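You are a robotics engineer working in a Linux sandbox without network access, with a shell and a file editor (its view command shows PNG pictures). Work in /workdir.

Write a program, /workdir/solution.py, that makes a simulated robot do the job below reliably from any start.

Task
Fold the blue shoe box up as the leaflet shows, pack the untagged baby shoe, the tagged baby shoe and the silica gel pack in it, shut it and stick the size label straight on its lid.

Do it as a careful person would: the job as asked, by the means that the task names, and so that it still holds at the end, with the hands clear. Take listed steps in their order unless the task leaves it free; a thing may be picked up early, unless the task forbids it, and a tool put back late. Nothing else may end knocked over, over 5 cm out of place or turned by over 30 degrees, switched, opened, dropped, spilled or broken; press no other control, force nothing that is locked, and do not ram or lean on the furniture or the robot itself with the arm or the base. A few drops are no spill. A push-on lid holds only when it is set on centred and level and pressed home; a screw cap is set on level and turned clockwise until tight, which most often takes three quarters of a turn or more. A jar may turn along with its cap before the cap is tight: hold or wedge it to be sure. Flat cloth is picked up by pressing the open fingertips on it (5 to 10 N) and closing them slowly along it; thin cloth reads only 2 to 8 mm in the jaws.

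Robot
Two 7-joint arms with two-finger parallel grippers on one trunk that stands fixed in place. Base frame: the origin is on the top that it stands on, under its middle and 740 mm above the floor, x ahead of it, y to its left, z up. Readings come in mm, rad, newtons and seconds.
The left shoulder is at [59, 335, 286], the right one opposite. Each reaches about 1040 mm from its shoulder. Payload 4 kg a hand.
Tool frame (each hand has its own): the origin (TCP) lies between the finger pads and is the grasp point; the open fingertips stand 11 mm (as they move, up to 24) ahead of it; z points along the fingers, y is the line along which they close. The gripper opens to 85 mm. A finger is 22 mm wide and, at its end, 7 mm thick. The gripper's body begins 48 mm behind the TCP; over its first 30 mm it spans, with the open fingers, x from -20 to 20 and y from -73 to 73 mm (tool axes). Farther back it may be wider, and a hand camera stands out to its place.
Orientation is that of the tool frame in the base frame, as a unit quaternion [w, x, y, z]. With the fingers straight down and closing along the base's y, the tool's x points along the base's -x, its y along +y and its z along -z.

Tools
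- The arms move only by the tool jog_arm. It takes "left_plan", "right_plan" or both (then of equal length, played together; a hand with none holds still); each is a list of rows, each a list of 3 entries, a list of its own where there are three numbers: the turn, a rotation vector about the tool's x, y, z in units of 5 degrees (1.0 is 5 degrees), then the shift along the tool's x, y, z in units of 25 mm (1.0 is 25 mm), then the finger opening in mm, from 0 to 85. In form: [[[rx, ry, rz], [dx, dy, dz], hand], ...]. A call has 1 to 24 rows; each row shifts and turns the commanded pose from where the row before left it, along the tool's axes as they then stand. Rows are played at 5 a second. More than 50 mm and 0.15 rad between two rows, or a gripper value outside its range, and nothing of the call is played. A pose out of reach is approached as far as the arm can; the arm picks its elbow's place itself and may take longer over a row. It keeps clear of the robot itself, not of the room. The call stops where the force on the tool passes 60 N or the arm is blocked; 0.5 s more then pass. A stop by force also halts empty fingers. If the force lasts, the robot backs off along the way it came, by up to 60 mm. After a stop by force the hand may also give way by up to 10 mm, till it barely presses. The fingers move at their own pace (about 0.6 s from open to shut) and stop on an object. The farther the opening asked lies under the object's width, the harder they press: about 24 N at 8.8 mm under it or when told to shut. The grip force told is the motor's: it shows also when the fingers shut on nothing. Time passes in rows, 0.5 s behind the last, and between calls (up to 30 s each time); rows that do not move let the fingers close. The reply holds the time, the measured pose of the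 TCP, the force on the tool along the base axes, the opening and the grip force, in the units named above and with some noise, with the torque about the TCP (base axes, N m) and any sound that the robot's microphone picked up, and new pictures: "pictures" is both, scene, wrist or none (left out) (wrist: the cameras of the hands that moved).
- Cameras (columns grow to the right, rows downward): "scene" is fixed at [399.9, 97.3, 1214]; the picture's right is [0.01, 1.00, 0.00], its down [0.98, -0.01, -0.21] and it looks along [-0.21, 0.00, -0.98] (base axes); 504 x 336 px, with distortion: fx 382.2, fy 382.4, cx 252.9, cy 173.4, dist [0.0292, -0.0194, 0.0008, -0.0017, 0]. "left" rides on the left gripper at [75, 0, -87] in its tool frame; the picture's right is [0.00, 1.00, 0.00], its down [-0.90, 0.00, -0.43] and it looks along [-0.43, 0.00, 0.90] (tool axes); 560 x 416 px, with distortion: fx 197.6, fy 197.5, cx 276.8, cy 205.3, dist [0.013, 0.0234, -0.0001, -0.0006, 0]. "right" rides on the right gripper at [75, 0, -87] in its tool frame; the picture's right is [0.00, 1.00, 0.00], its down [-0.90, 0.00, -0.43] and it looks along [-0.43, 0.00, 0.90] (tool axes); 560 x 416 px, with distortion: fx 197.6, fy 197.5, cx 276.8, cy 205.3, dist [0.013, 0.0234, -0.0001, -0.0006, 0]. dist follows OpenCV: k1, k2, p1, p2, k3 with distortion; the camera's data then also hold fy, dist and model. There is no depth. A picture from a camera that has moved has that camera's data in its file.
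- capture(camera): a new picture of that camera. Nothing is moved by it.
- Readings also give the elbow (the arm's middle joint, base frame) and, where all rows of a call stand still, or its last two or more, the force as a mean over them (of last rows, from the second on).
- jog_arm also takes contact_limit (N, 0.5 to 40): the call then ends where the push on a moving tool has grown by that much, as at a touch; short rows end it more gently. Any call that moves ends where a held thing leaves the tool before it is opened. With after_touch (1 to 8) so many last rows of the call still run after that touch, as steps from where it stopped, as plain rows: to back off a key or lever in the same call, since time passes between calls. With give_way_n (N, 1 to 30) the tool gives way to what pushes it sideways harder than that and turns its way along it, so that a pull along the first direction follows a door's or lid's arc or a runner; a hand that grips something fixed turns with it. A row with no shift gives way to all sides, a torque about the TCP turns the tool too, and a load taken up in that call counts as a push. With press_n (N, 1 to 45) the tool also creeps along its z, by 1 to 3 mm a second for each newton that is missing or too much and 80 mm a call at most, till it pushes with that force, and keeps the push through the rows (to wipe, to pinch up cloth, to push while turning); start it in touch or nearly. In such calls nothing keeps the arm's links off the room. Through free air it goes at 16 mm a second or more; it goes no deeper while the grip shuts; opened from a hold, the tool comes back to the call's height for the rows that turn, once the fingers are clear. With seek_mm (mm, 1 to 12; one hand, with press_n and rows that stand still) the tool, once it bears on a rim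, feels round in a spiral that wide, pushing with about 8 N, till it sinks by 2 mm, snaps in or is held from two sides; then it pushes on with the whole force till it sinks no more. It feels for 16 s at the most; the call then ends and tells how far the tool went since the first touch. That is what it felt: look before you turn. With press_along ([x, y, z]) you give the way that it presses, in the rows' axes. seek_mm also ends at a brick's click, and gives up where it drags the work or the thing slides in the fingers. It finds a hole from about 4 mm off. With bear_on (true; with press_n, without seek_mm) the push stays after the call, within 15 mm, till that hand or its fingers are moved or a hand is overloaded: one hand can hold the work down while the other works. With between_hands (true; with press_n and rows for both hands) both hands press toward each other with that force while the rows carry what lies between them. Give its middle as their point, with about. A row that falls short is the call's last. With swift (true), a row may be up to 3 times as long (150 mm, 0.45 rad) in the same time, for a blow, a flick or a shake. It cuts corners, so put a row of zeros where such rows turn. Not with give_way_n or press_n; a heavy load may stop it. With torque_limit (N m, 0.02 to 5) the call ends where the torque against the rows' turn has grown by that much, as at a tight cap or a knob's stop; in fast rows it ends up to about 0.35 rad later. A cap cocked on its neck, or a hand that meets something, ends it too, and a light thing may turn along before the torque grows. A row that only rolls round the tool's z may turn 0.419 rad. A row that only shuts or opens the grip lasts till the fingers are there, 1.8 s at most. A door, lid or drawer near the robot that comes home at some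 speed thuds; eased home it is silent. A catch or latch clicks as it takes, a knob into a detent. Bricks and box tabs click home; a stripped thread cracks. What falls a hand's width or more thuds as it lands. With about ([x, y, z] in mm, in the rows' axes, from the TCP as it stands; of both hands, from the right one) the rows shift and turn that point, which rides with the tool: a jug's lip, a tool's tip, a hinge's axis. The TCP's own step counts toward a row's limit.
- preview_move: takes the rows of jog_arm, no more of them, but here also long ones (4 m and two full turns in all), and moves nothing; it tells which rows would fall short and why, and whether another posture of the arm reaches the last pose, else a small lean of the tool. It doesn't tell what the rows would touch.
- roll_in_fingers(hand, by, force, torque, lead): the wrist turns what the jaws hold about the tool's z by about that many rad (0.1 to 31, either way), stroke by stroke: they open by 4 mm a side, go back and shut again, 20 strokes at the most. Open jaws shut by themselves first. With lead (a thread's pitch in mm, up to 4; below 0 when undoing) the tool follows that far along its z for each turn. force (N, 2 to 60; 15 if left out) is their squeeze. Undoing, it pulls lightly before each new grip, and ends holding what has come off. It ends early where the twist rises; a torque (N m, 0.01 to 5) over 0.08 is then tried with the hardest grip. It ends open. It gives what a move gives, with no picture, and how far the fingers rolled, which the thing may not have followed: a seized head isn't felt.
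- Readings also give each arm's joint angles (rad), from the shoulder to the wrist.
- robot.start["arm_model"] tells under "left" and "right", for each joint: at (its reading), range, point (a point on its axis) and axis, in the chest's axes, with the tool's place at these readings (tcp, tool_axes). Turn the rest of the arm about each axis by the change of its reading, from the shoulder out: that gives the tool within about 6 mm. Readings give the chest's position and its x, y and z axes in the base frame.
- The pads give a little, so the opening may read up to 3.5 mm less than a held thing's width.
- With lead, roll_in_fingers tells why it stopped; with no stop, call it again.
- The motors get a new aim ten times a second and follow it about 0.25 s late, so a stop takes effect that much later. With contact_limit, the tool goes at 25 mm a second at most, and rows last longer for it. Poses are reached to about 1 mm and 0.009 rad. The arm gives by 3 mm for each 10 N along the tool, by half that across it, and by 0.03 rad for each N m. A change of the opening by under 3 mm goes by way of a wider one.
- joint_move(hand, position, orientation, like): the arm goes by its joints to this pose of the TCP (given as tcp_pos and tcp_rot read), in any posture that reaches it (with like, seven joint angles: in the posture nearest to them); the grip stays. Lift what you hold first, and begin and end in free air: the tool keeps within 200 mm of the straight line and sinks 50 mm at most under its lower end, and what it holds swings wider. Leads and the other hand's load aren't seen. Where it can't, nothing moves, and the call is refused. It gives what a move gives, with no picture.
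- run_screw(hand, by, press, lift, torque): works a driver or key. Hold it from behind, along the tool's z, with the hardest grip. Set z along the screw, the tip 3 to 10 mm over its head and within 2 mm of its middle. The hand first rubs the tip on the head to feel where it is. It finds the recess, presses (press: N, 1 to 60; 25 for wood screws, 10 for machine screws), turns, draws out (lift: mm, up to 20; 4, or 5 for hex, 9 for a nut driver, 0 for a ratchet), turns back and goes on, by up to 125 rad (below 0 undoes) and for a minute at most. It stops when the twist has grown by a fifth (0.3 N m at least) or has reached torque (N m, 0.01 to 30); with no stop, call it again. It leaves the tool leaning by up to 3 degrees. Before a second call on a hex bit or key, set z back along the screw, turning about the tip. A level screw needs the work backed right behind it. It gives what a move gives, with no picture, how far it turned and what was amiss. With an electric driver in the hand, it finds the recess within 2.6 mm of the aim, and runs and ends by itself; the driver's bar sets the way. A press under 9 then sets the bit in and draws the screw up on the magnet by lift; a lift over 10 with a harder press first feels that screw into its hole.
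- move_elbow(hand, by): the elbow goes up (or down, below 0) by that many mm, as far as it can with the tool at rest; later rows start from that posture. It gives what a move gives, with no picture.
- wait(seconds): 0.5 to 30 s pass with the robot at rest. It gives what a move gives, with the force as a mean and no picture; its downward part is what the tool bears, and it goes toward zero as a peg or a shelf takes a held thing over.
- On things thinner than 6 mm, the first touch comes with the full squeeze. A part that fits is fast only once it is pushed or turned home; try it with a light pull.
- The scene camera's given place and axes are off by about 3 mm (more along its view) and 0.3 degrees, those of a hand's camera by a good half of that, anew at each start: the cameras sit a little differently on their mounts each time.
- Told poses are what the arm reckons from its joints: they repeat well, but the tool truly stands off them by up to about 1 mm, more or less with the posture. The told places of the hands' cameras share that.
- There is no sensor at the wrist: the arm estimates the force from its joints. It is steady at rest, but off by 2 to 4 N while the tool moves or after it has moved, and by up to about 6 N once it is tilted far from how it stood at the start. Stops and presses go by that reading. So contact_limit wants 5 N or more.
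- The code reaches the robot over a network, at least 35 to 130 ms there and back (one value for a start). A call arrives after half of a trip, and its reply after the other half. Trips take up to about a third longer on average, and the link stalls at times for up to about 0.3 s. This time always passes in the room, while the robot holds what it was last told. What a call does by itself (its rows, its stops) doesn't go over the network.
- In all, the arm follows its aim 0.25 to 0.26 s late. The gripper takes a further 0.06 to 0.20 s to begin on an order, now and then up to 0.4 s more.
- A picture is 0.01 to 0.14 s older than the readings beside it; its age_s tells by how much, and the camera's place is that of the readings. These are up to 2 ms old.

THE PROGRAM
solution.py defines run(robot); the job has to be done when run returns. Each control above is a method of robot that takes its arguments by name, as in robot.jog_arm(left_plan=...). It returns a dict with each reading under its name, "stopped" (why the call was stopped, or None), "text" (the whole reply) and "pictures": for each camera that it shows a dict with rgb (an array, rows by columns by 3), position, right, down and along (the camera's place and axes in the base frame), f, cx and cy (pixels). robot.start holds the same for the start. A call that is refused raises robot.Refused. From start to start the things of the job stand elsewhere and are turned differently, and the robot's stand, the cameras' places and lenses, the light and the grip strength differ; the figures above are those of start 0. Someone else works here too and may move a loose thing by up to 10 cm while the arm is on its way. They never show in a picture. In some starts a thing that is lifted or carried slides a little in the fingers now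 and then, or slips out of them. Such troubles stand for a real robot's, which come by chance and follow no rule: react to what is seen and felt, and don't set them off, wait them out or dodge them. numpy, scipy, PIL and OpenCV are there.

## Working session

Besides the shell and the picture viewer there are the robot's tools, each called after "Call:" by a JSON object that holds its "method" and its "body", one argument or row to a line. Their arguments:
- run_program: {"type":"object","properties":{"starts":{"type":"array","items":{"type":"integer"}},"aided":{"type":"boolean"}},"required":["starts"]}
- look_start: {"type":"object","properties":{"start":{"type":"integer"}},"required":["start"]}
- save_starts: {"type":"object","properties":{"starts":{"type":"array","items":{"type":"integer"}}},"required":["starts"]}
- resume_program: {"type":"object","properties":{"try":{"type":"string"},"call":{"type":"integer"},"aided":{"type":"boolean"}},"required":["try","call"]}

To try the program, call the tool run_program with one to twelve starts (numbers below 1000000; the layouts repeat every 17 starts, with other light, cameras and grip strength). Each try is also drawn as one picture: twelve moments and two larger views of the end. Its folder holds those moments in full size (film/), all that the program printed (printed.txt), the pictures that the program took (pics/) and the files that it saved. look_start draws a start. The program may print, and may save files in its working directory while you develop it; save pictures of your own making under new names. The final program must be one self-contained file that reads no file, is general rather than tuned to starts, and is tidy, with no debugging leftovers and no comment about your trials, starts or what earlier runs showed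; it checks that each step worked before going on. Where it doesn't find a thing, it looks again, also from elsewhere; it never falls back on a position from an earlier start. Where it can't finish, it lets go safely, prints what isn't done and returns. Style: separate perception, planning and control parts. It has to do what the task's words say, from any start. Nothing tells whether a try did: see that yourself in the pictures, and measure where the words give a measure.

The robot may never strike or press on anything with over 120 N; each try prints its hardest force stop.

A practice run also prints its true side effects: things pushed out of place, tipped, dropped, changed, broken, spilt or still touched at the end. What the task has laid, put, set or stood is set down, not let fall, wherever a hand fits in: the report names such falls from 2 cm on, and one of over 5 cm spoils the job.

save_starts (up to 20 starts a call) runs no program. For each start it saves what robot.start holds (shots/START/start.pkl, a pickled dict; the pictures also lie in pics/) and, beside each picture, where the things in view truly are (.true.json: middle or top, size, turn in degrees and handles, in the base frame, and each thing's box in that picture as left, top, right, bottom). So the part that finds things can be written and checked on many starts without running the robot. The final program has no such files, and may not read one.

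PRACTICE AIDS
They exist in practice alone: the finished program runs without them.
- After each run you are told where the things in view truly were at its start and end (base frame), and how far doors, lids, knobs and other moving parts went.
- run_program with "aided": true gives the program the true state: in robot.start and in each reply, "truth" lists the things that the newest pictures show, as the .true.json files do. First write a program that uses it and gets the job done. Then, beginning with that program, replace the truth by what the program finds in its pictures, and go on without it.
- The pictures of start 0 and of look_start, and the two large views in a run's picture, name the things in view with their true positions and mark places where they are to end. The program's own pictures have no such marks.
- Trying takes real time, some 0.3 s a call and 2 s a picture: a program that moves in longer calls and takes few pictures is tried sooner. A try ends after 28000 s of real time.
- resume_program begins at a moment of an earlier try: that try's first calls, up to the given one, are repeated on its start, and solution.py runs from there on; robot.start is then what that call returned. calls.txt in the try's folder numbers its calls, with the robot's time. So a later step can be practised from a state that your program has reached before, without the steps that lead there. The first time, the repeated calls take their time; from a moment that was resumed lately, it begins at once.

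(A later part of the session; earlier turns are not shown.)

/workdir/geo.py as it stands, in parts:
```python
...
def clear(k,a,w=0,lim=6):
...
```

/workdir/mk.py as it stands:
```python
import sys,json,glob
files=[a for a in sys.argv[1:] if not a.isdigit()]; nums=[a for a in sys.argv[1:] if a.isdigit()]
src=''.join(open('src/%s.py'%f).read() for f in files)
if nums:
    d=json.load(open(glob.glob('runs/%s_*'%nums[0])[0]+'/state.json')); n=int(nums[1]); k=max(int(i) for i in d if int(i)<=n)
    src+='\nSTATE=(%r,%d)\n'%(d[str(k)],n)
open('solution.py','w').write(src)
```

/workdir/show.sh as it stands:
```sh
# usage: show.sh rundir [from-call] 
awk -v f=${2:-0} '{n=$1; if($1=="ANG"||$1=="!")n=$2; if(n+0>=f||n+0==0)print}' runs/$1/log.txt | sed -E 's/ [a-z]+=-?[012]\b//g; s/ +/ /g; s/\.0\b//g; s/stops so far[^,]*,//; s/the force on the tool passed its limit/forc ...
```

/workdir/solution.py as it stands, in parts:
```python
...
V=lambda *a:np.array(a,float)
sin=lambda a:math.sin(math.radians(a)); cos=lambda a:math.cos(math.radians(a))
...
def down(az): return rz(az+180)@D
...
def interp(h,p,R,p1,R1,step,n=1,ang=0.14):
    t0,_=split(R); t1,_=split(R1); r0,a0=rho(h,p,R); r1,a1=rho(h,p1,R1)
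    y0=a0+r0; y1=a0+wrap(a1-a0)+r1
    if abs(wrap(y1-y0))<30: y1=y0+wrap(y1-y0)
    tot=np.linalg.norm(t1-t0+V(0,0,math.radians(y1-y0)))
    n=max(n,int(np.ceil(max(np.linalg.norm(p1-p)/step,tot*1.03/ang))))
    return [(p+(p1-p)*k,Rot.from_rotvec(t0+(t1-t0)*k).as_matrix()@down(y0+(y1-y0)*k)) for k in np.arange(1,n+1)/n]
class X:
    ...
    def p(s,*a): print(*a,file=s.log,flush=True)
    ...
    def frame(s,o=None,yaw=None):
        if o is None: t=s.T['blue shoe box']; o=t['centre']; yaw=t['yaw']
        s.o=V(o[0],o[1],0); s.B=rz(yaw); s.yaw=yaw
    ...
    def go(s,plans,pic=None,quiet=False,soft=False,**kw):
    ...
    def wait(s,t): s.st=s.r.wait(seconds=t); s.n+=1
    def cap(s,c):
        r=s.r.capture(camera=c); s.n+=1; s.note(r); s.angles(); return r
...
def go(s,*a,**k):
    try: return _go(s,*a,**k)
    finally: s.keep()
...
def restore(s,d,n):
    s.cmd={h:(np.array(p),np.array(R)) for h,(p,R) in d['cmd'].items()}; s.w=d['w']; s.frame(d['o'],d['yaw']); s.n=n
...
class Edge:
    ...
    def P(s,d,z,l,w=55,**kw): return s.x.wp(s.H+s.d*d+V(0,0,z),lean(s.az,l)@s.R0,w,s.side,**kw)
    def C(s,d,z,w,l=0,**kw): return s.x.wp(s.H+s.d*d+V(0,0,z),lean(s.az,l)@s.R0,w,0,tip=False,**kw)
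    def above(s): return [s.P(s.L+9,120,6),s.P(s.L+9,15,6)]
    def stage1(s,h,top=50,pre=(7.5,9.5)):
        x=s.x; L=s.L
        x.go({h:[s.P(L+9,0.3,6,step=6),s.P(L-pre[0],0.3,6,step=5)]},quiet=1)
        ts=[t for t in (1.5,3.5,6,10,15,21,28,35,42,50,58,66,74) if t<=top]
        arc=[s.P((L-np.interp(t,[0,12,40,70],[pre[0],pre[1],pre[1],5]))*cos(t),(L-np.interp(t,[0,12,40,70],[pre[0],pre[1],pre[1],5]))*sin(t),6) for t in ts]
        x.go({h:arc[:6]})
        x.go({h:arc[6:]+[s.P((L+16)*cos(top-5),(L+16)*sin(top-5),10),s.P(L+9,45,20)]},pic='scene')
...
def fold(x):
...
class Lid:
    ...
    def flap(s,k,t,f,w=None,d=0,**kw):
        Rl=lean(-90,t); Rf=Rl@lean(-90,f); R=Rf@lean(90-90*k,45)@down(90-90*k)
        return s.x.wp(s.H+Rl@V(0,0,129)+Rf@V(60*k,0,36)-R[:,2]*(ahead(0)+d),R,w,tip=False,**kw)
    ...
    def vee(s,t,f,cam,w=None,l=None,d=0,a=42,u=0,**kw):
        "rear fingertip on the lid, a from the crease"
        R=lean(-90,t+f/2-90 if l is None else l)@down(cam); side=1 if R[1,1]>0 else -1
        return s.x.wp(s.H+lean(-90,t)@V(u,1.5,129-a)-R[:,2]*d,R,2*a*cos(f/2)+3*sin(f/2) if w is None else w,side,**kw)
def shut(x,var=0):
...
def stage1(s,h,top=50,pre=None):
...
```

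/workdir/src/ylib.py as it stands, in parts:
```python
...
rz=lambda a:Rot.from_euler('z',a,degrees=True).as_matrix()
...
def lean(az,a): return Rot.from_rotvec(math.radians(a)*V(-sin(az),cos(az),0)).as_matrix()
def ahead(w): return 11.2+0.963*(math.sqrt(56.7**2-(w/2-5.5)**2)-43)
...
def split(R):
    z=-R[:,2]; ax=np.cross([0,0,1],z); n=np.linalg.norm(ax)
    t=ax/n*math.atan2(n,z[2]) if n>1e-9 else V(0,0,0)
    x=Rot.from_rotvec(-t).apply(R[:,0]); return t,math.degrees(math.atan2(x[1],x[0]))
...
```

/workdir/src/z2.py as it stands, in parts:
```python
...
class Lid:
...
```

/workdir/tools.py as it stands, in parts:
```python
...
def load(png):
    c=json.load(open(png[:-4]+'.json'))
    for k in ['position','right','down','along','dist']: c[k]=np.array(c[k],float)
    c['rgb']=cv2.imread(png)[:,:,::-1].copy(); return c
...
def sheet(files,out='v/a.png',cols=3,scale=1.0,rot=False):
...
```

```bash
cd /workdir; cat > src/z4.py <<'EOF'
def raise_side(x,A,k):
    e=Edge(x,(186.5*k,20),90-90*k,79,-90); P=e.P
    x.go({A:e.above()},quiet=1)
    e.stage1(A,top=58)
    e=Edge(x,(186.5*k,-5),90-90*k,79,-90); P=e.P
    def Q(t,w=0,**kw):
        l=x.inlean*(t-20)/68; r=56-3*(t-20)/68
        return e.C(-78.5+81.8*cos(t+1)-r*sin(l),1.5+81.8*sin(t+1)+r*cos(l),w,-l,**kw)
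    x.go({A:[P(80,6,20,step=20),P(67,7,20),P(45,30,20,step=12),P(22,52,15,step=15),P(3,62,5),Q(20,20,n=2),Q(20,n=3)]},pic='scene')
    x.go({A:[Q(t) for t in (28,36,45,54,63,72,80,86,89,89,89)]},pic='scene')
    x.go({A:[Q(89,40,n=2),e.C(-60,135,60),e.C(-30,130,60),e.C(0,120,60),e.C(10,175,60),e.C(70,170,0,15)]},pic='scene'); x.frame()
def latch(x,A,k):
    e=Edge(x,(0,-5),90-90*k,0,-90); C=lambda z,w,**kw:e.C(min(104.5,109.8-w/2),z,w,**kw); c=x.clicks
    x.go({A:[C(36,13.5,n=3),C(16,13.5,step=8),C(16,13.5,n=2)]},pic='scene',soft=True)
    x.go({A:[C(36,13.5,n=2)]},soft=True,quiet=1)
    for w in (9.0,8.2,9.7,8.6,10.3,7.6):
        if x.clicks>c: break
        x.go({A:[C(36,13.5,n=2),C(36,w,n=3)]},soft=True)
        x.go({A:[C(11,w,step=8),C(11,w,n=2)]},pic='scene',soft=True)
        x.go({A:[C(36,w,n=2)]},soft=True,quiet=1)
    if x.clicks==c: raise RuntimeError('no click')
    x.go({A:[C(36,14,n=2),C(36,10.5,n=2),C(11,10.5,step=8),C(11,10.5,n=2)]},pic='scene',soft=True)
    x.go({A:[C(36,10.5,n=3)]},pic='scene',soft=True)
def gel(x):
    wp=x.wp; x.cap('scene'); b=x.T['blue shoe box']; BX=(b['centre'],b['yaw'])
    h='left'; t=x.T['silica gel pack']; x.frame(*BX); x.go({h:[wp((-260,-40,200),down(-90),60)]},quiet=1)
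    x.frame(t['centre'],t['yaw']); R=down(180)
    x.go({h:[wp((0,0,150),R,50),wp((0,0,9),R,50,step=20),wp((0,0,9),R,24,n=4)]}); x.go({h:[wp((0,0,150),R)]})
    x.frame(*BX); R=down(0)
    x.go({h:[wp((-200,-20,150),down(-90)),wp((72,-2,130),R),wp((72,-2,13),R,step=12)]},pic='scene')
    x.go({h:[wp((72,-2,13),R,38,n=3),wp((72,-2,140),R,step=15),wp((250,-100,250),down(-90),85)]},pic='both'); t=x.T['silica gel pack']; x.p('gel',x.B.T@(V(*t['centre'])-x.o),t['yaw'],t['tilt'])
EOF
cat > src/m.py <<'EOF'
def run(robot):
    x=X(robot); var={1190:0,915:1,1533:2,1021:3}.get(int(robot.start['pictures']['scene']['position'][0]),4) if robot.start['time_s']<1 else -1
    x.early=True; x.T_back=94; x.plunge=False; x.inlean=15 if var%2 else 5
    try:
        if var<0: x.restore(*STATE); gel(x)
        else: fold(x)
        if var<1: shut(x)
    except RuntimeError as e: x.p('ABORT',e)
EOF
mkdir -p /tmp/x; python - <<'EOF'
import json
d=json.load(open('/workdir/runs/049_start50/state.json')); k=max(int(i) for i in d if int(i)<=98); print(k)
import subprocess
subprocess.run('python mk.py ylib y4 y5 y7 z1 z2 z3 z4 m',shell=True,cwd='/workdir')
open('/workdir/solution.py','a').write('\nSTATE=(%r,%d)\n'%(d[str(k)],98))
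EOF
python -c "import solution"
```

```text
98
```

Call:
{"method": "resume_program", "body": {
  "try": "049_start50",
  "call": 98,
  "aided": true
}}

```text
start 50: the program ran to its end; ended at 325 s after 18 calls; force stops 0; side effects: shoebox left dust is still touched; picture: runs/051_start50/film.png
truly, at the start (base frame, mm): blue shoe box middle [276.0, 90.0, 2.0], turned 88.0 degrees; untagged baby shoe middle [356.0, -306.0, 31.0], turned -113.0 degrees; blue shoe box inside top [272.0, 90.0, 3.0], turned 88.0 degrees; tagged baby shoe middle [11.0, -168.0, 31.0], turned 103.0 degrees; silica gel pack middle [157.0, -242.0, 13.0], turned 171.0 degrees; size label middle [327.0, 458.0, 75.0], turned 124.0 degrees; blue shoe box right front ear middle [382.0, 222.0, 2.0], turned to -0.0 degrees (shut 90.0, open 0.0); blue shoe box front wall middle [380.0, 87.0, 2.0], turned to 0.0 degrees (shut 90.0, open 0.0); blue shoe box right outer wall middle [280.0, 236.0, 2.0], turned to -0.0 degrees (shut 90.0, open 0.0); shoe strap middle [363.0, -309.0, 46.0], turned to -0.0 degrees (shut 0.0, open 110.0); blue shoe box right wall top middle [281.0, 277.0, 2.0], turned to 0.0 degrees (shut 90.0, open 0.0); blue shoe box left front ear middle [375.0, -48.0, 2.0], turned to -0.0 degrees (shut 90.0, open 0.0); blue shoe box right inner wall middle [282.0, 317.0, 2.0], turned to 0.0 degrees (shut 90.0, open 0.0); blue shoe box right back ear middle [177.0, 228.0, 2.0], turned to 0.0 degrees (shut 90.0, open 0.0); blue shoe box back wall middle [172.0, 93.0, 2.0], turned to -0.0 degrees (shut 90.0, open 0.0); blue shoe box left outer wall middle [272.0, -56.0, 2.0], turned to -0.0 degrees (shut 90.0, open 0.0)
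truly, at the end (base frame, mm): blue shoe box middle [326.0, 67.0, 6.0], turned 93.0 degrees; untagged baby shoe middle [306.0, 48.0, 38.0], turned -177.0 degrees; blue shoe box left lid wing middle [326.0, -35.0, 103.0], turned to 88.9 degrees (shut 90.0, open 0.0); blue shoe box left wall top middle [332.0, -42.0, 77.0], turned to 89.4 degrees (shut 90.0, open 0.0); blue shoe box left front ear middle [369.0, -38.0, 38.0], turned to 89.6 degrees (shut 90.0, open 0.0); blue shoe box right lid wing middle [317.0, 160.0, 112.0], turned to 88.3 degrees (shut 90.0, open 0.0); blue shoe box right front ear middle [358.0, 172.0, 48.0], turned to 89.6 degrees (shut 90.0, open 0.0); blue shoe box left outer wall middle [332.0, -43.0, 39.0], turned to 89.6 degrees (shut 90.0, open 0.0); blue shoe box right inner wall middle [321.0, 166.0, 49.0], turned to 91.5 degrees (shut 90.0, open 0.0); blue shoe box right outer wall middle [321.0, 173.0, 49.0], turned to 89.6 degrees (shut 90.0, open 0.0); blue shoe box tuck flap middle [381.0, 62.0, 173.0], turned to 44.4 degrees (shut 90.0, open 0.0); shoe strap middle [306.0, 40.0, 53.0], turned to -0.0 degrees (shut 0.0, open 110.0); blue shoe box front wall middle [394.0, 69.0, 44.0], turned to 88.9 degrees (shut 90.0, open 0.0); blue shoe box lid middle [301.0, 60.0, 127.0], turned to 48.9 degrees (shut 90.0, open 0.0); blue shoe box back wall middle [257.0, 62.0, 44.0], turned to 86.3 degrees (shut 90.0, open 0.0); label feeder middle [296.0, 437.0, 38.0], turned 124.0 degrees
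truly, parts that move: blue shoe box right front ear turns from 90 (shut) to 0 (open) degrees: -0 at the start, -20.4 to 164.4 on the way, 89.6 at the end; blue shoe box front wall turns from 90 (shut) to 0 (open) degrees: 0 at the start, 0 to 144 on the way, 88.9 at the end; blue shoe box right outer wall turns from 90 (shut) to 0 (open) degrees: -0 at the start, -0 to 90.3 on the way, 89.6 at the end; shoe strap turns from 0 (shut) to 110 (open) degrees: -0 at the start, -0 to -0 on the way, -0 at the end; blue shoe box right wall top turns from 90 (shut) to 0 (open) degrees: 0 at the start, -1.5 to 93.4 on the way, 87.9 at the end; blue shoe box left front ear turns from 90 (shut) to 0 (open) degrees: -0 at the start, -46.1 to 164.3 on the way, 89.6 at the end; blue shoe box right inner wall turns from 90 (shut) to 0 (open) degrees: 0 at the start, 0 to 134.1 on the way, 91.5 at the end; blue shoe box right back ear turns from 90 (shut) to 0 (open) degrees: 0 at the start, 0 to 169.3 on the way, 89.6 at the end
```

```bash
cd /workdir; sh show.sh 051_start50 | sed -E 's/ (l|r)(be|fe|iw|ow|wt)=(8[6-9]|9[0-2])//g'; python - <<'EOF'
from tools import *
f=sorted(glob.glob('runs/051_start50/pics/*scene.png')); print([x[-13:-10] for x in f])
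EOF
```

```text
 ANG 99 bw=85 fw=89 box [325, 60, 2] 90 0
101 t279 l err [-2.5 0.9 1.6] F [0.5 2.1 0. ] w 30
102 t281 l err [-2.8 0.5 2.6] F [0.3 2.7 0.5] w 30
104 t287 l err [ 0.4 -0.1 0.7] F [-0.6 0.6 2.3] w 30
 ANG 104 bw=85 fw=89 box [325, 60, 2] 90 0
105 t293 l err [ 0.6 -0.3 0.6] F [-0.6 1.1 0.7] w 85.3
 ANG 105 bw~=85 fw=89 box [325, 60, 2] 90 0
gel [68. -3. 16.] -90 0
 ANG 106 bw~=85 fw=89 box [325, 60, 2] 90 0
107 t301 r err [-0.1 0. -1.1] F [ 2.3 1.5 -3.2] w 2.8
 ANG 107 bw=85 box [325, 60, 2] 90 0
108 t304 r err [ 0.4 0.2 -1.7] F [ 3.1 2.7 -1.7] w 2.8
 ANG 108 bw~=85 l=15 tf=90 box [297, 60, 2] 91 0
109 t308 r err [ 0. 0. -2.2] F [ 3.2 1.3 -0.4] w 30
 ANG 109 bw~=85 fw~=89 tf=45 box [309, 59, 2] 92 0
 ! 111 ['stopped in row 7 (left hand): the held thing left the tool
112 t318 r err [ 0.1 -0.1 -0.2] F [ 5.2 1.3 -3.9] w 3.2 l err [-0.1 -0.7 3.3] F [-1.4 2. 14.1] w 28
 ANG 112 bw~=89 rlw=12 tf=44 box [317, 54, 2] 91 1
113 t322 r err [-3.4 0.2 -0.1] F [-3.6 -0.1 -1.8] w 2.8 l err [-1.3 -0. 2.9] F [ 2.3 0.5 12.4] w 28
 ANG 113 bw~=84 llw=93 rlw=104 tf=44 box [324, 61, 3] 95 1
114 t324 r err [-0.2 0.3 3.1] F [0.8 5.1 0.6] w 3.2 l err [ 0.7 -0.7 -1.1] F [ 0.4 -4.6 -1.5] w 28
 ANG 114 fw=89 l=49 llw=88 rlw=98 tf=44 box [322, 66, 6] 95 3
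 ! 115 ['left hand out of reach, approached as far as the arm can: row 4 (row 4: joint 6 at its end (1 is at the shoulder); short by 7 mm and 0 rad)']
 ANG 116 bw=86 fw=89 l=49 llw=89 rlw=88 tf=44 box [326, 67, 6] 93 3
ABORT stop
['129', '130', '136', '137', '138', '139', '140', '141', '143', '144', '145', '146', '147', '148']
```

View /workdir/runs/051_start50/film.png

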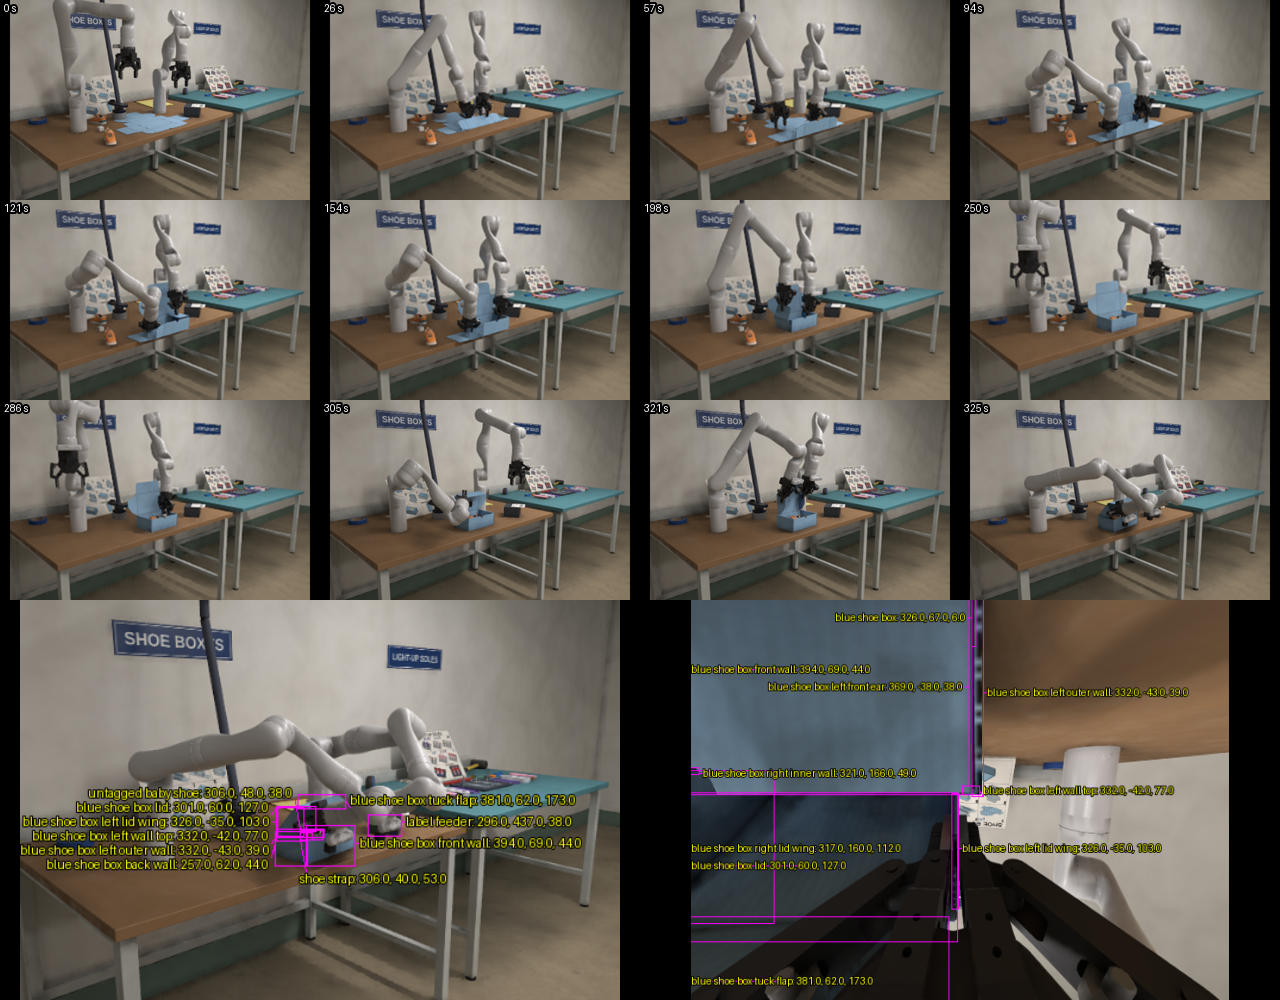

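```bash
cd /workdir; cat > t3.py <<'EOF'
exec(open('geo.py').read())
exec(open('src/z2.py').read())
L=Lid(x,85)
base=dict(fw=89,bw=85,rfe=90,lfe=90,rbe=90,lbe=90,row=90,low=90,rwt=90,lwt=90,riw=90,liw=90)
def wing(k,t,e,lam,d0,s0,w=None,d=0,cam=0):
    Rl=lean(-90,t); Rw=Rl@rz(-k*e); R=Rw@lean(90-90*k,lam)@down(90-90*k+cam)
    return x.wp(L.H+Rl@V(97*k,0,0)+Rw@V(d0*k,0,s0)-R[:,2]*(ahead(0)+d),R,w,tip=False)
for f in (45,56):
  for lam,d0,s0 in ((15,54,75),(18,55,85),(20,54,80),(22,54,70),(25,50,75),(25,54,85)):
    for t,e,w in ((-5,0,30),(-5,50,3),(-5,97,3),(38,92,3),(38,90,16)):
        a=dict(base,l=t+5,tf=f,rlw=e,llw=e)
        print(f,lam,d0,s0,t,e,'|',', '.join(c for c in clear(wing(1,t,e,lam,d0,s0,w),a,lim=8).split(', ') if not c.startswith('pad') or 'rlw' not in c))
EOF
python t3.py | awk -F'|' '$2!=" "'
```

```text
45 15 54 75 -5 97 | palm/tf 6, block/tf 6, kn+/tf 5
45 15 54 75 38 92 | block/tf 7
45 15 54 75 38 90 | block/tf 7
45 18 55 85 -5 97 | kn+/tf 7
45 22 54 70 -5 97 | block/tf 6
45 22 54 70 38 92 | block/tf 7
45 22 54 70 38 90 | block/tf 7
56 15 54 75 -5 97 | palm/tf -1, kn+/tf -1
56 15 54 75 38 92 | palm/tf 0, kn+/tf -1
56 15 54 75 38 90 | palm/tf 0, kn+/tf 1
56 18 55 85 -5 97 | palm/tf 0, kn+/tf -0
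56 18 55 85 38 92 | palm/tf 1, kn+/tf 3
56 18 55 85 38 90 | palm/tf 2, kn+/tf 3
56 20 54 80 -5 97 | palm/tf 2, kn+/tf -1
56 20 54 80 38 92 | palm/tf 4, kn+/tf 5
56 20 54 80 38 90 | palm/tf 5, kn+/tf 7
56 22 54 70 -5 97 | palm/tf 8, kn+/tf 7
56 25 50 75 -5 97 | palm/tf 7, kn+/tf 6
56 25 54 85 -5 97 | palm/tf 6, kn+/tf 6
```

```bash
cd /workdir; cat > src/z5.py <<'EOF'
def wingp(s,k,t,e,w=None,d=0,du=0,dz=0,lam=22,**kw):
    Rl=lean(-90,t); Rw=Rl@rz(-k*e); R=Rw@lean(90-90*k,22)@down(90-90*k)
    p=s.H+Rl@V(97*k,0,0)+Rw@V(54*k,0,72)-R[:,2]*(ahead(0)+d)+V(k*du,0,dz)
    return s.x.wp(p,Rw@lean(90-90*k,lam)@down(90-90*k),w,tip=False,**kw)
Lid.wing=wingp
def shut(x,var=0):
    wp=x.wp; x.cap('scene'); b=x.T['blue shoe box']; x.frame(b['centre'],b['yaw']); L=Lid(x,85); t0=L.t0; A='right'; B='left'
    RH=lean(-90,20)@down(-90); H=lambda z,w,**k:wp((104.5,-25-(z-45)*.36,z),RH,w,**k)
    x.go({A:[wp((-260,-60,330),down(180),50),L.flap(-1,t0,0,50,90)],B:[wp((60,-60,150),down(-90),30),H(110,30),H(45,30,step=20),H(45,0,n=3)]},quiet=1)
    x.go({A:[L.flap(-1,t0,0,50,step=20),L.flap(-1,t0,0,0,n=3)]},quiet=1)
    x.go({A:[L.flap(-1,t0,f) for f in list(range(8,105,8))+[108]*6]},pic='scene')
    x.go({A:[L.flap(-1,t0,f) for f in (96,84,72,60)]+[L.flap(-1,t0,58,30,n=3),L.flap(-1,t0,58,30,80)]},pic='scene')
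    x.go({B:[H(45,30,n=3),H(120,30)]},quiet=1); x.frame()
    both=lambda f:{A:f(-1),B:f(1)}
    x.go(both(lambda k:[wp((230*k,0,260),lean(90-90*k,22)@down(90-90*k),40),L.wing(k,t0,0,40,70)]),quiet=1)
    x.go(both(lambda k:[L.wing(k,t0,0,40,step=20),L.wing(k,t0,0,0,n=4)]),pic='scene')
    x.go(both(lambda k:[L.wing(k,t0,e) for e in list(range(7,98,7))+[97]]),pic='scene')
    T=40
    x.go(both(lambda k:[L.wing(k,t,np.interp(t,[30,42],[96,92])) for t in (3,10,17,24,30,35,T)]),pic='scene')
    off=lambda k:[L.wing(k,T,92,20,n=3),L.wing(k,T,92,20,45),L.wing(k,T,92,20,55,70,30,5)]
    x.go({B:off(1)},pic='scene')
    V_=lambda *a,**k:L.vee(*a,u=35,**k); f0=56
    x.go({B:[wp((170,-40,290),lean(-90,10)@down(-20),85),V_(T+1,f0,0,85,d=70),V_(T+1,f0,0,85,d=1,step=15)]},pic='scene')
    x.go({A:off(-1)+[wp((-230,-90,220),lean(-90,20)@down(-90),85)]},pic='both')
    x.go({B:[V_(T+3,f,0) for f in (59,66,74,82)]},pic='scene')
    x.go({B:[V_(T+6,f,0) for f in (90,98,106,112,112)]},pic='both')
    x.go({B:[V_(t,112,0) for t in (52,57,61,65,68)]},pic='both')
    x.go({B:[V_(70,112,0,76,28,n=2),V_(73,112,0,85,24,n=2)]},pic='scene',soft=True)
    x.go({B:[V_(t,112,0,85,18) for t in (77,81,85,88,90,92)]},pic='both',soft=True)
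    x.go({B:[V_(90,112,0,85,18,d=60),wp((250,-100,250),down(-90),85)]},pic='both')
    x.wait(5); x.cap('scene')
EOF
cat > src/m.py <<'EOF'
def run(robot):
    x=X(robot)
    try:
        x.restore(*STATE); shut(x)
    except RuntimeError as e: x.p('ABORT',e)
EOF
cat > mk.py <<'EOF'
import sys,json,glob
files=[a for a in sys.argv[1:] if not a[0].isdigit()]; nums=[a for a in sys.argv[1:] if a[0].isdigit()]
src=''.join(open('src/%s.py'%f).read() for f in files)
if nums:
    d=json.load(open('runs/%s/state.json'%nums[0])); n=int(nums[1]); k=max(int(i) for i in d if int(i)<=n)
    src+='\nSTATE=(%r,%d)\n'%(d[str(k)],n)
open('solution.py','w').write(src)
EOF
python mk.py ylib y4 y5 y7 z1 z2 z3 z4 z5 m 049_start50 98; python -c "import solution"
```

```text
(no output)
```

Call:
{"method": "resume_program", "body": {
  "try": "049_start50",
  "call": 98,
  "aided": true
}}

```text
start 50: the program ran to its end; ended at 340 s after 23 calls; force stops 0; side effects: none; picture: runs/052_start50/film.png
truly, at the start (base frame, mm): blue shoe box middle [276.0, 90.0, 2.0], turned 88.0 degrees; untagged baby shoe middle [356.0, -306.0, 31.0], turned -113.0 degrees; blue shoe box inside top [272.0, 90.0, 3.0], turned 88.0 degrees; tagged baby shoe middle [11.0, -168.0, 31.0], turned 103.0 degrees; silica gel pack middle [157.0, -242.0, 13.0], turned 171.0 degrees; size label middle [327.0, 458.0, 75.0], turned 124.0 degrees; blue shoe box right front ear middle [382.0, 222.0, 2.0], turned to -0.0 degrees (shut 90.0, open 0.0); blue shoe box front wall middle [380.0, 87.0, 2.0], turned to 0.0 degrees (shut 90.0, open 0.0); blue shoe box right outer wall middle [280.0, 236.0, 2.0], turned to -0.0 degrees (shut 90.0, open 0.0); shoe strap middle [363.0, -309.0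, 46.0], turned to -0.0 degrees (shut 0.0, open 110.0); blue shoe box right wall top middle [281.0, 277.0, 2.0], turned to 0.0 degrees (shut 90.0, open 0.0); blue shoe box left front ear middle [375.0, -48.0, 2.0], turned to -0.0 degrees (shut 90.0, open 0.0); blue shoe box right inner wall middle [282.0, 317.0, 2.0], turned to 0.0 degrees (shut 90.0, open 0.0); blue shoe box right back ear middle [177.0, 228.0, 2.0], turned to 0.0 degrees (shut 90.0, open 0.0); blue shoe box back wall middle [172.0, 93.0, 2.0], turned to -0.0 degrees (shut 90.0, open 0.0); blue shoe box left outer wall middle [272.0, -56.0, 2.0], turned to -0.0 degrees (shut 90.0, open 0.0)
truly, at the end (base frame, mm): blue shoe box middle [339.0, 61.0, 2.0], turned 91.0 degrees; untagged baby shoe middle [318.0, 43.0, 34.0], turned -179.0 degrees; blue shoe box inside top [335.0, 61.0, 3.0], turned 91.0 degrees; tagged baby shoe middle [377.0, 40.0, 34.0], turned -180.0 degrees; silica gel pack middle [157.0, -242.0, 13.0], turned 171.0 degrees; size label middle [327.0, 458.0, 75.0], turned 124.0 degrees; blue shoe box left lid wing middle [344.0, -37.0, 93.0], turned to 88.5 degrees (shut 90.0, open 0.0); blue shoe box left wall top middle [340.0, -45.0, 77.0], turned to 89.3 degrees (shut 90.0, open 0.0); blue shoe box left front ear middle [376.0, -44.0, 38.0], turned to 89.6 degrees (shut 90.0, open 0.0); blue shoe box right lid wing middle [341.0, 158.0, 93.0], turned to 88.5 degrees (shut 90.0, open 0.0); blue shoe box left outer wall middle [340.0, -48.0, 39.0], turned to 89.6 degrees (shut 90.0, open 0.0); blue shoe box tuck flap middle [409.0, 62.0, 143.0], turned to 57.7 degrees (shut 90.0, open 0.0); blue shoe box right wall top middle [337.0, 166.0, 77.0], turned to 86.8 degrees (shut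 90.0, open 0.0); baby shoe tag middle [377.0, 13.0, 55.0], turned to 0.0 degrees (shut -10.0, open 30.0); blue shoe box lid middle [325.0, 60.0, 116.0], turned to 51.9 degrees (shut 90.0, open 0.0); shoe strap middle [377.0, 33.0, 49.0], turned to -0.0 degrees (shut 0.0, open 110.0)
truly, parts that move: blue shoe box right front ear turns from 90 (shut) to 0 (open) degrees: -0 at the start, -0 to 89.6 on the way, 89.6 at the end; blue shoe box front wall turns from 90 (shut) to 0 (open) degrees: 0 at the start, 0 to 90 on the way, 90 at the end; blue shoe box right outer wall turns from 90 (shut) to 0 (open) degrees: -0 at the start, -0 to 89.6 on the way, 89.6 at the end; shoe strap turns from 0 (shut) to 110 (open) degrees: -0 at the start, -0 to -0 on the way, -0 at the end; blue shoe box right wall top turns from 90 (shut) to 0 (open) degrees: 0 at the start, 0 to 88.2 on the way, 86.8 at the end; blue shoe box left front ear turns from 90 (shut) to 0 (open) degrees: -0 at the start, -0 to 89.6 on the way, 89.6 at the end; blue shoe box right inner wall turns from 90 (shut) to 0 (open) degrees: 0 at the start, 0 to 92.6 on the way, 92.6 at the end; blue shoe box right back ear turns from 90 (shut) to 0 (open) degrees: 0 at the start, 0 to 89.6 on the way, 89.6 at the end
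```

```bash
cd /workdir; sh show.sh 052_start50 | sed -E 's/ (l|r)(be|fe|iw|ow|wt)=(8[6-9]|9[0-2])//g'
```

```text
 ANG 99 bw=85 fw=89 box [325, 60, 2] 90 0
102 t286 r err [-0.3 1.6 -1. ] F [1. 2.1 2.3] w 3.2
 ANG 102 bw~=84 fw=89 tf=109 box [326, 59, 2] 90 0
103 t290 r err [-0.2 -0.4 -2.3] F [ 3.2 0. -0.6] w 30
 ANG 103 bw=84 fw=89 tf=57 box [326, 59, 2] 90 0
106 t303 r err [ 0.8 -0.3 -2.4] F [ 1.2 1.3 -2.9] w 2.8 l err [-0.7 -1.4 1.3] F [-0.9 -0.7 1. ] w 2.8
 ANG 106 bw~=85 box [328, 58, 2] 89 0
107 t306 r err [-0.1 -0.5 -2.1] F [-2. -0.4 -0.8] w 2.8 l err [ 0.5 -1.4 1.4] F [2.6 0.8 1.4] w 2.8
 ANG 107 bw~=84 llw=98 rlw=97 tf=57 box [329, 59, 2] 90 0
108 t309 r err [ 1. -0.8 -0.4] F [ 2.3 -0.2 0.8] w 2.8 l err [ 0.4 -1.8 1.4] F [ 2.5 -2.3 1.6] w 2.8
 ANG 108 bw~=88 llw=93 rlw=93 box [325, 60, 2] 91 0
109 t311 l err [ 0.3 -0.8 0.3] F [-0.1 1.5 -1.3] w 20
 ANG 109 bw~=88 l=42 llw=93 tf=57 box [325, 60, 2] 90 0
110 t316 l err [ 0.1 -2. 1.1] F [-3.7 -1.4 0.7] w 84.8
 ANG 110 bw~=88 l=42 llw=93 rlw=88 tf=57 box [325, 60, 2] 90 0
111 t320 r err [ 0. -0.9 -3. ] F [ 3.4 0.2 -1.7] w 85.3
 ANG 111 fw=89 l=41 llw=88 rlw=88 tf=57 box [326, 61, 2] 90 0
112 t322 l err [ 0. -1.6 2.1] F [-0.4 0.5 3.6] w 65.7
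 ANG 112 fw=89 l=44 llw=88 rlw=88 tf=83 box [328, 60, 2] 90 0
113 t323 l err [-0.4 -2.7 3.2] F [-2.8 -1.4 3.7] w 49.6
 ANG 113 fw=89 l=49 llw=88 rlw=88 tf=100 box [319, 59, 2] 91 0
114 t325 l err [-0.2 -2.4 14.2] F [-1.3 4.2 29.7] w 54.7
 ANG 114 fw=90 l=58 riw=93 rlw=89 tf=103 box [317, 59, 2] 91 0
115 t327 l err [0.2 1.6 7.8] F [ 0.3 3.7 15.3] w 87.2
 ANG 115 fw=90 l=65 riw=93 rlw=89 tf=71 box [313, 59, 2] 91 0
116 t329 l err [ 0.1 3.8 24.5] F [-6.7 -1.5 43.6] w 88.8
 ANG 116 fw=90 l=69 riw=93 rlw=89 tf=67 box [313, 59, 2] 91 0
 ! 117 ['stopped in row 4 (left hand): the held thing left the tool
119 t334 l err [-0.1 0.5 -0.4] F [-3.4 0.3 -0.8] w 85.3
 ANG 119 fw~=90 l=52 llw=88 rlw=88 tf=58 box [339, 61, 2] 91 0
 ANG 121 fw~=90 l=52 llw=88 rlw=88 tf=58 box [339, 61, 2] 91 0
```

```bash
cd /workdir; python - <<'EOF'
from tools import *
f=sorted(glob.glob('runs/052_start50/pics/*.png')); print([x.split('/')[-1][:-4] for x in f])
g=[x for x in f if 'left' in x][-5:-1]+[x for x in f if 'right' in x][-1:]
sheet(g+[[x for x in f if 'scene' in x][-6]],cols=3,scale=0.8)
EOF
ls runs/052_start50/film
```

```text
['130_left', '130_scene', '131_scene', '134_scene', '135_scene', '138_scene', '139_scene', '140_scene', '141_scene', '142_scene', '143_right', '143_scene', '144_scene', '145_left', '145_scene', '146_left', '146_scene', '147_scene', '148_left', '148_scene', '149_left', '149_scene', '151_left', '151_scene', '153_scene']
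00_269s.png
01_271s.png
02_286s.png
03_303s.png
04_309s.png
05_316s.png
06_320s.png
07_323s.png
08_327s.png
09_330s.png
10_334s.png
11_340s.png
```

View /workdir/v/a.png

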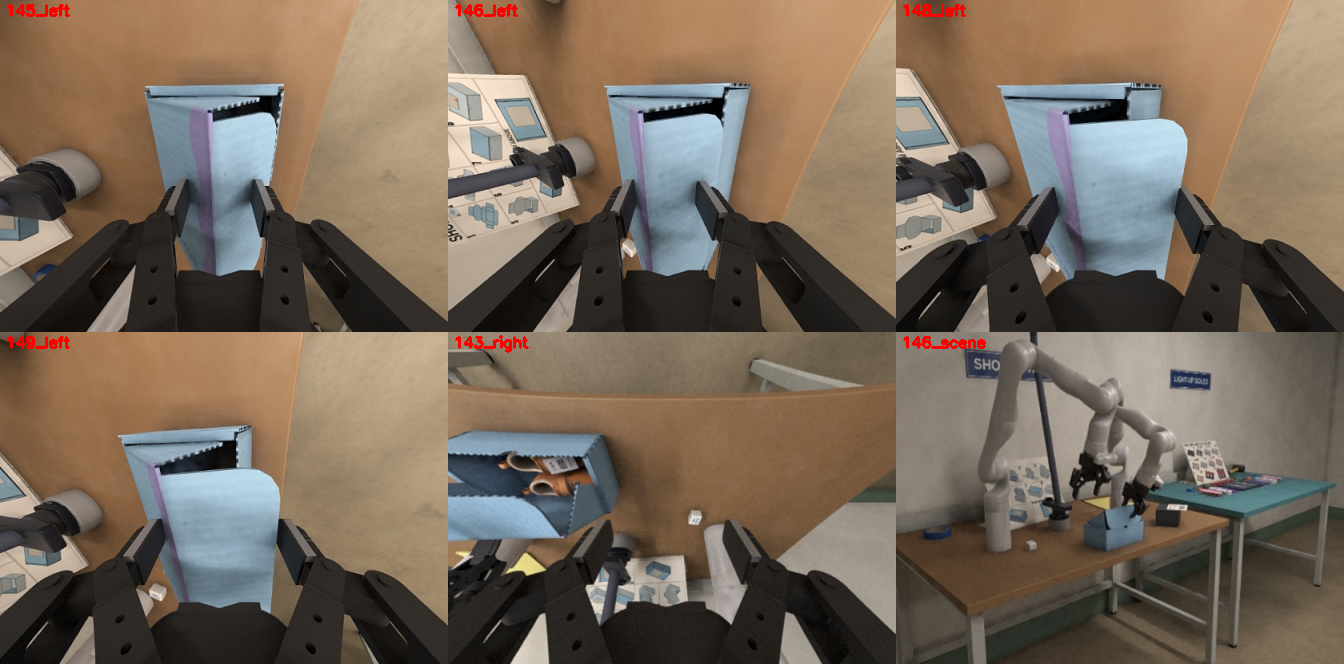

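```bash
cd /workdir; python - <<'EOF'
s=open('src/z5.py').read()
a=s.index("    V_=lambda")
s=s[:a]+'''    V_=lambda *a,**k:L.vee(*a,u=20,a=47,**k); f0=57
    x.go({B:[wp((170,-40,290),lean(-90,10)@down(-20),85),V_(T+1,f0,0,85,d=70),V_(T+1,f0,0,85,d=1,step=15)]},quiet=1)
    x.go({A:off(-1)+[wp((-230,-90,220),lean(-90,20)@down(-90),85)]},quiet=1)
    x.go({B:[V_(T+2,f,0) for f in (62,68,75,82,90)]},pic='scene')
    x.go({B:[V_(T+4,f,0) for f in (98,106,113,120,120)]},pic='scene')
    x.go({B:[V_(t,120,0) for t in (48,52,55)]},pic='scene')
    x.go({B:[V_(t,120,0) for t in (58,61)]},pic='both')
    x.go({B:[V_(62,120,0,60,28,n=2),V_(64,120,0,75,24,n=2),V_(66,120,0,85,20,n=2)]},pic='scene',soft=True)
    x.go({B:[V_(t,112,0,85,16) for t in (70,75,80)]},pic='scene',soft=True)
    x.go({B:[V_(t,112,0,85,16) for t in (84,88,90,92,92)]},pic='both',soft=True)
    x.go({B:[V_(90,112,0,85,16,d=60)]},pic='both')
    x.frame(); R=down(-90)
    x.go({B:[wp((0,-45,120),R,85),wp((0,-45,84),R,85),wp((0,-45,72),R,85,step=4)]},pic='scene',soft=True)
    x.wait(3)
    x.go({B:[wp((0,-45,120),R,85,step=10),wp((100,-100,200),R,85)]},pic='both')
    x.wait(8); x.cap('scene')
'''
s=s.replace("+[108]*6]},pic='scene')","+[108]*6]},quiet=1)").replace("L.wing(k,t0,0,0,n=4)]),pic='scene')","L.wing(k,t0,0,0,n=4)]))").replace("+[97]]),pic='scene')","+[97]]))").replace("x.go({B:off(1)},pic='scene')","x.go({B:off(1)})")
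open('src/z5.py','w').write(s)
EOF
python mk.py ylib y4 y5 y7 z1 z2 z3 z4 z5 m 049_start50 98; python -c "import solution"
```

```text
(no output)
```

Call:
{"method": "resume_program", "body": {
  "try": "049_start50",
  "call": 98,
  "aided": true
}}

```text
start 50: the program ran to its end; ended at 351 s after 26 calls; force stops 0; side effects: none; picture: runs/053_start50/film.png
truly, at the start (base frame, mm): blue shoe box middle [276.0, 90.0, 2.0], turned 88.0 degrees; untagged baby shoe middle [356.0, -306.0, 31.0], turned -113.0 degrees; blue shoe box inside top [272.0, 90.0, 3.0], turned 88.0 degrees; tagged baby shoe middle [11.0, -168.0, 31.0], turned 103.0 degrees; silica gel pack middle [157.0, -242.0, 13.0], turned 171.0 degrees; size label middle [327.0, 458.0, 75.0], turned 124.0 degrees; blue shoe box right front ear middle [382.0, 222.0, 2.0], turned to -0.0 degrees (shut 90.0, open 0.0); blue shoe box front wall middle [380.0, 87.0, 2.0], turned to 0.0 degrees (shut 90.0, open 0.0); blue shoe box right outer wall middle [280.0, 236.0, 2.0], turned to -0.0 degrees (shut 90.0, open 0.0); shoe strap middle [363.0, -309.0, 46.0], turned to -0.0 degrees (shut 0.0, open 110.0); blue shoe box right wall top middle [281.0, 277.0, 2.0], turned to 0.0 degrees (shut 90.0, open 0.0); blue shoe box left front ear middle [375.0, -48.0, 2.0], turned to -0.0 degrees (shut 90.0, open 0.0); blue shoe box right inner wall middle [282.0, 317.0, 2.0], turned to 0.0 degrees (shut 90.0, open 0.0); blue shoe box right back ear middle [177.0, 228.0, 2.0], turned to 0.0 degrees (shut 90.0, open 0.0); blue shoe box back wall middle [172.0, 93.0, 2.0], turned to -0.0 degrees (shut 90.0, open 0.0); blue shoe box left outer wall middle [272.0, -56.0, 2.0], turned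 to -0.0 degrees (shut 90.0, open 0.0)
truly, at the end (base frame, mm): silica gel pack middle [157.0, -242.0, 13.0], turned 171.0 degrees; size label middle [327.0, 458.0, 75.0], turned 124.0 degrees; blue shoe box right wall top middle [313.0, 166.0, 77.0], turned to 85.5 degrees (shut 90.0, open 0.0); blue shoe box right lid wing middle [309.0, 158.0, 46.0], turned to 88.3 degrees (shut 90.0, open 0.0); blue shoe box lid middle [310.0, 60.0, 75.0], turned to 93.8 degrees (shut 90.0, open 0.0); blue shoe box right inner wall middle [313.0, 162.0, 40.0], turned to 94.9 degrees (shut 90.0, open 0.0); blue shoe box right outer wall middle [313.0, 169.0, 39.0], turned to 89.7 degrees (shut 90.0, open 0.0); blue shoe box front wall middle [381.0, 61.0, 39.0], turned to 88.7 degrees (shut 90.0, open 0.0); blue shoe box tuck flap middle [376.0, 61.0, 39.0], turned to 85.5 degrees (shut 90.0, open 0.0); blue shoe box left wall top middle [315.0, -45.0, 77.0], turned to 87.5 degrees (shut 90.0, open 0.0); blue shoe box left front ear middle [352.0, -44.0, 38.0], turned to 89.6 degrees (shut 90.0, open 0.0); blue shoe box left outer wall middle [315.0, -48.0, 39.0], turned to 89.7 degrees (shut 90.0, open 0.0); blue shoe box left lid wing middle [310.0, -37.0, 46.0], turned to 88.3 degrees (shut 90.0, open 0.0); blue shoe box left inner wall middle [315.0, -41.0, 40.0], turned to 92.8 degrees (shut 90.0, open 0.0); blue shoe box back wall middle [246.0, 60.0, 39.0], turned to 87.8 degrees (shut 90.0, open 0.0); label feeder middle [296.0, 437.0, 38.0], turned 124.0 degrees
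truly, parts that move: blue shoe box right front ear turns from 90 (shut) to 0 (open) degrees: -0 at the start, -0 to 89.6 on the way, 89.6 at the end; blue shoe box front wall turns from 90 (shut) to 0 (open) degrees: 0 at the start, 0 to 88.9 on the way, 88.7 at the end; blue shoe box right outer wall turns from 90 (shut) to 0 (open) degrees: -0 at the start, -0 to 89.7 on the way, 89.7 at the end; shoe strap turns from 0 (shut) to 110 (open) degrees: -0 at the start, -0 to -0 on the way, -0 at the end; blue shoe box right wall top turns from 90 (shut) to 0 (open) degrees: 0 at the start, 0 to 88.2 on the way, 85.5 at the end; blue shoe box left front ear turns from 90 (shut) to 0 (open) degrees: -0 at the start, -0 to 89.6 on the way, 89.6 at the end; blue shoe box right inner wall turns from 90 (shut) to 0 (open) degrees: 0 at the start, 0 to 94.9 on the way, 94.9 at the end; blue shoe box right back ear turns from 90 (shut) to 0 (open) degrees: 0 at the start, 0 to 89.6 on the way, 89.6 at the end
```

```bash
cd /workdir; sh show.sh 053_start50 108 | sed -E 's/ (l|r)(be|fe|iw|ow|wt|lw)=(8[6-9]|9[0-2])//g'
```

```text
108 t308 r err [ 0.7 -0.5 -1.4] F [ 0.7 1.1 -1. ] w 2.8 l err [ 0.5 -2.3 2. ] F [ 2.1 -1.2 4.2] w 2.8
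 ANG 108 bw~=88 llw=93 rlw=93 box [324, 60, 2] 90 0
109 t311 l err [ 1.1 -0.6 0.7] F [-0.6 0.5 0.5] w 20
112 t322 l err [-0.3 -2.1 2.1] F [-2.2 0.6 3.1] w 68.7
 ANG 112 fw=89 l=43 tf=89 box [327, 61, 2] 90 0
113 t324 l err [-0.7 -1.4 2.5] F [-2.1 -0. 3.1] w 50.4
 ANG 113 fw=89 l=48 tf=108 box [316, 61, 2] 90 0
114 t325 l err [-0.2 -1.3 2.6] F [-1.7 0.9 2.8] w 50
 ANG 114 fw=89 l=58 tf=107 box [315, 61, 2] 90 0
115 t326 l err [-0.3 -2. 2.6] F [ 0.5 -0.4 3.6] w 50.4
 ANG 115 fw=89 l=64 tf=106 box [315, 61, 2] 90 0
116 t328 l err [-0.4 -2.2 3.1] F [-0.2 1.4 3.6] w 85.3
 ANG 116 fw=89 l=68 tf=101 box [314, 60, 2] 90 0
117 t329 l err [-0.5 -2.1 3. ] F [-1.9 1.3 5.9] w 85.3
 ANG 117 fw=89 l=80 tf=96 box [314, 60, 2] 90 0
118 t330 l err [-0.3 -2.1 2.7] F [-1.3 -1.4 2.2] w 85.5
 ANG 118 fw=89 l=91 riw=94 tf=88 box [314, 60, 2] 90 0
119 t332 l err [ 0.6 -1.8 2. ] F [-2.9 2.8 0.5] w 85.3
 ANG 119 fw=89 l=91 riw=94 tf=88 box [314, 60, 2] 90 0
120 t335 l err [-0.2 -1.7 2.3] F [-2.5 0.4 4.3] w 85.3
 ANG 120 fw=89 l=94 liw=93 tf=86 box [314, 60, 2] 90 0
122 t342 l err [-1. -1.2 1.6] F [-1.5 -2.4 1.2] w 85.3
 ANG 122 fw=89 l=94 riw=95 tf=86 old [314, 60, 2] 90 0
 ANG 124 fw=89 l=94 riw=95 tf=86 old [314, 60, 2] 90 0
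```

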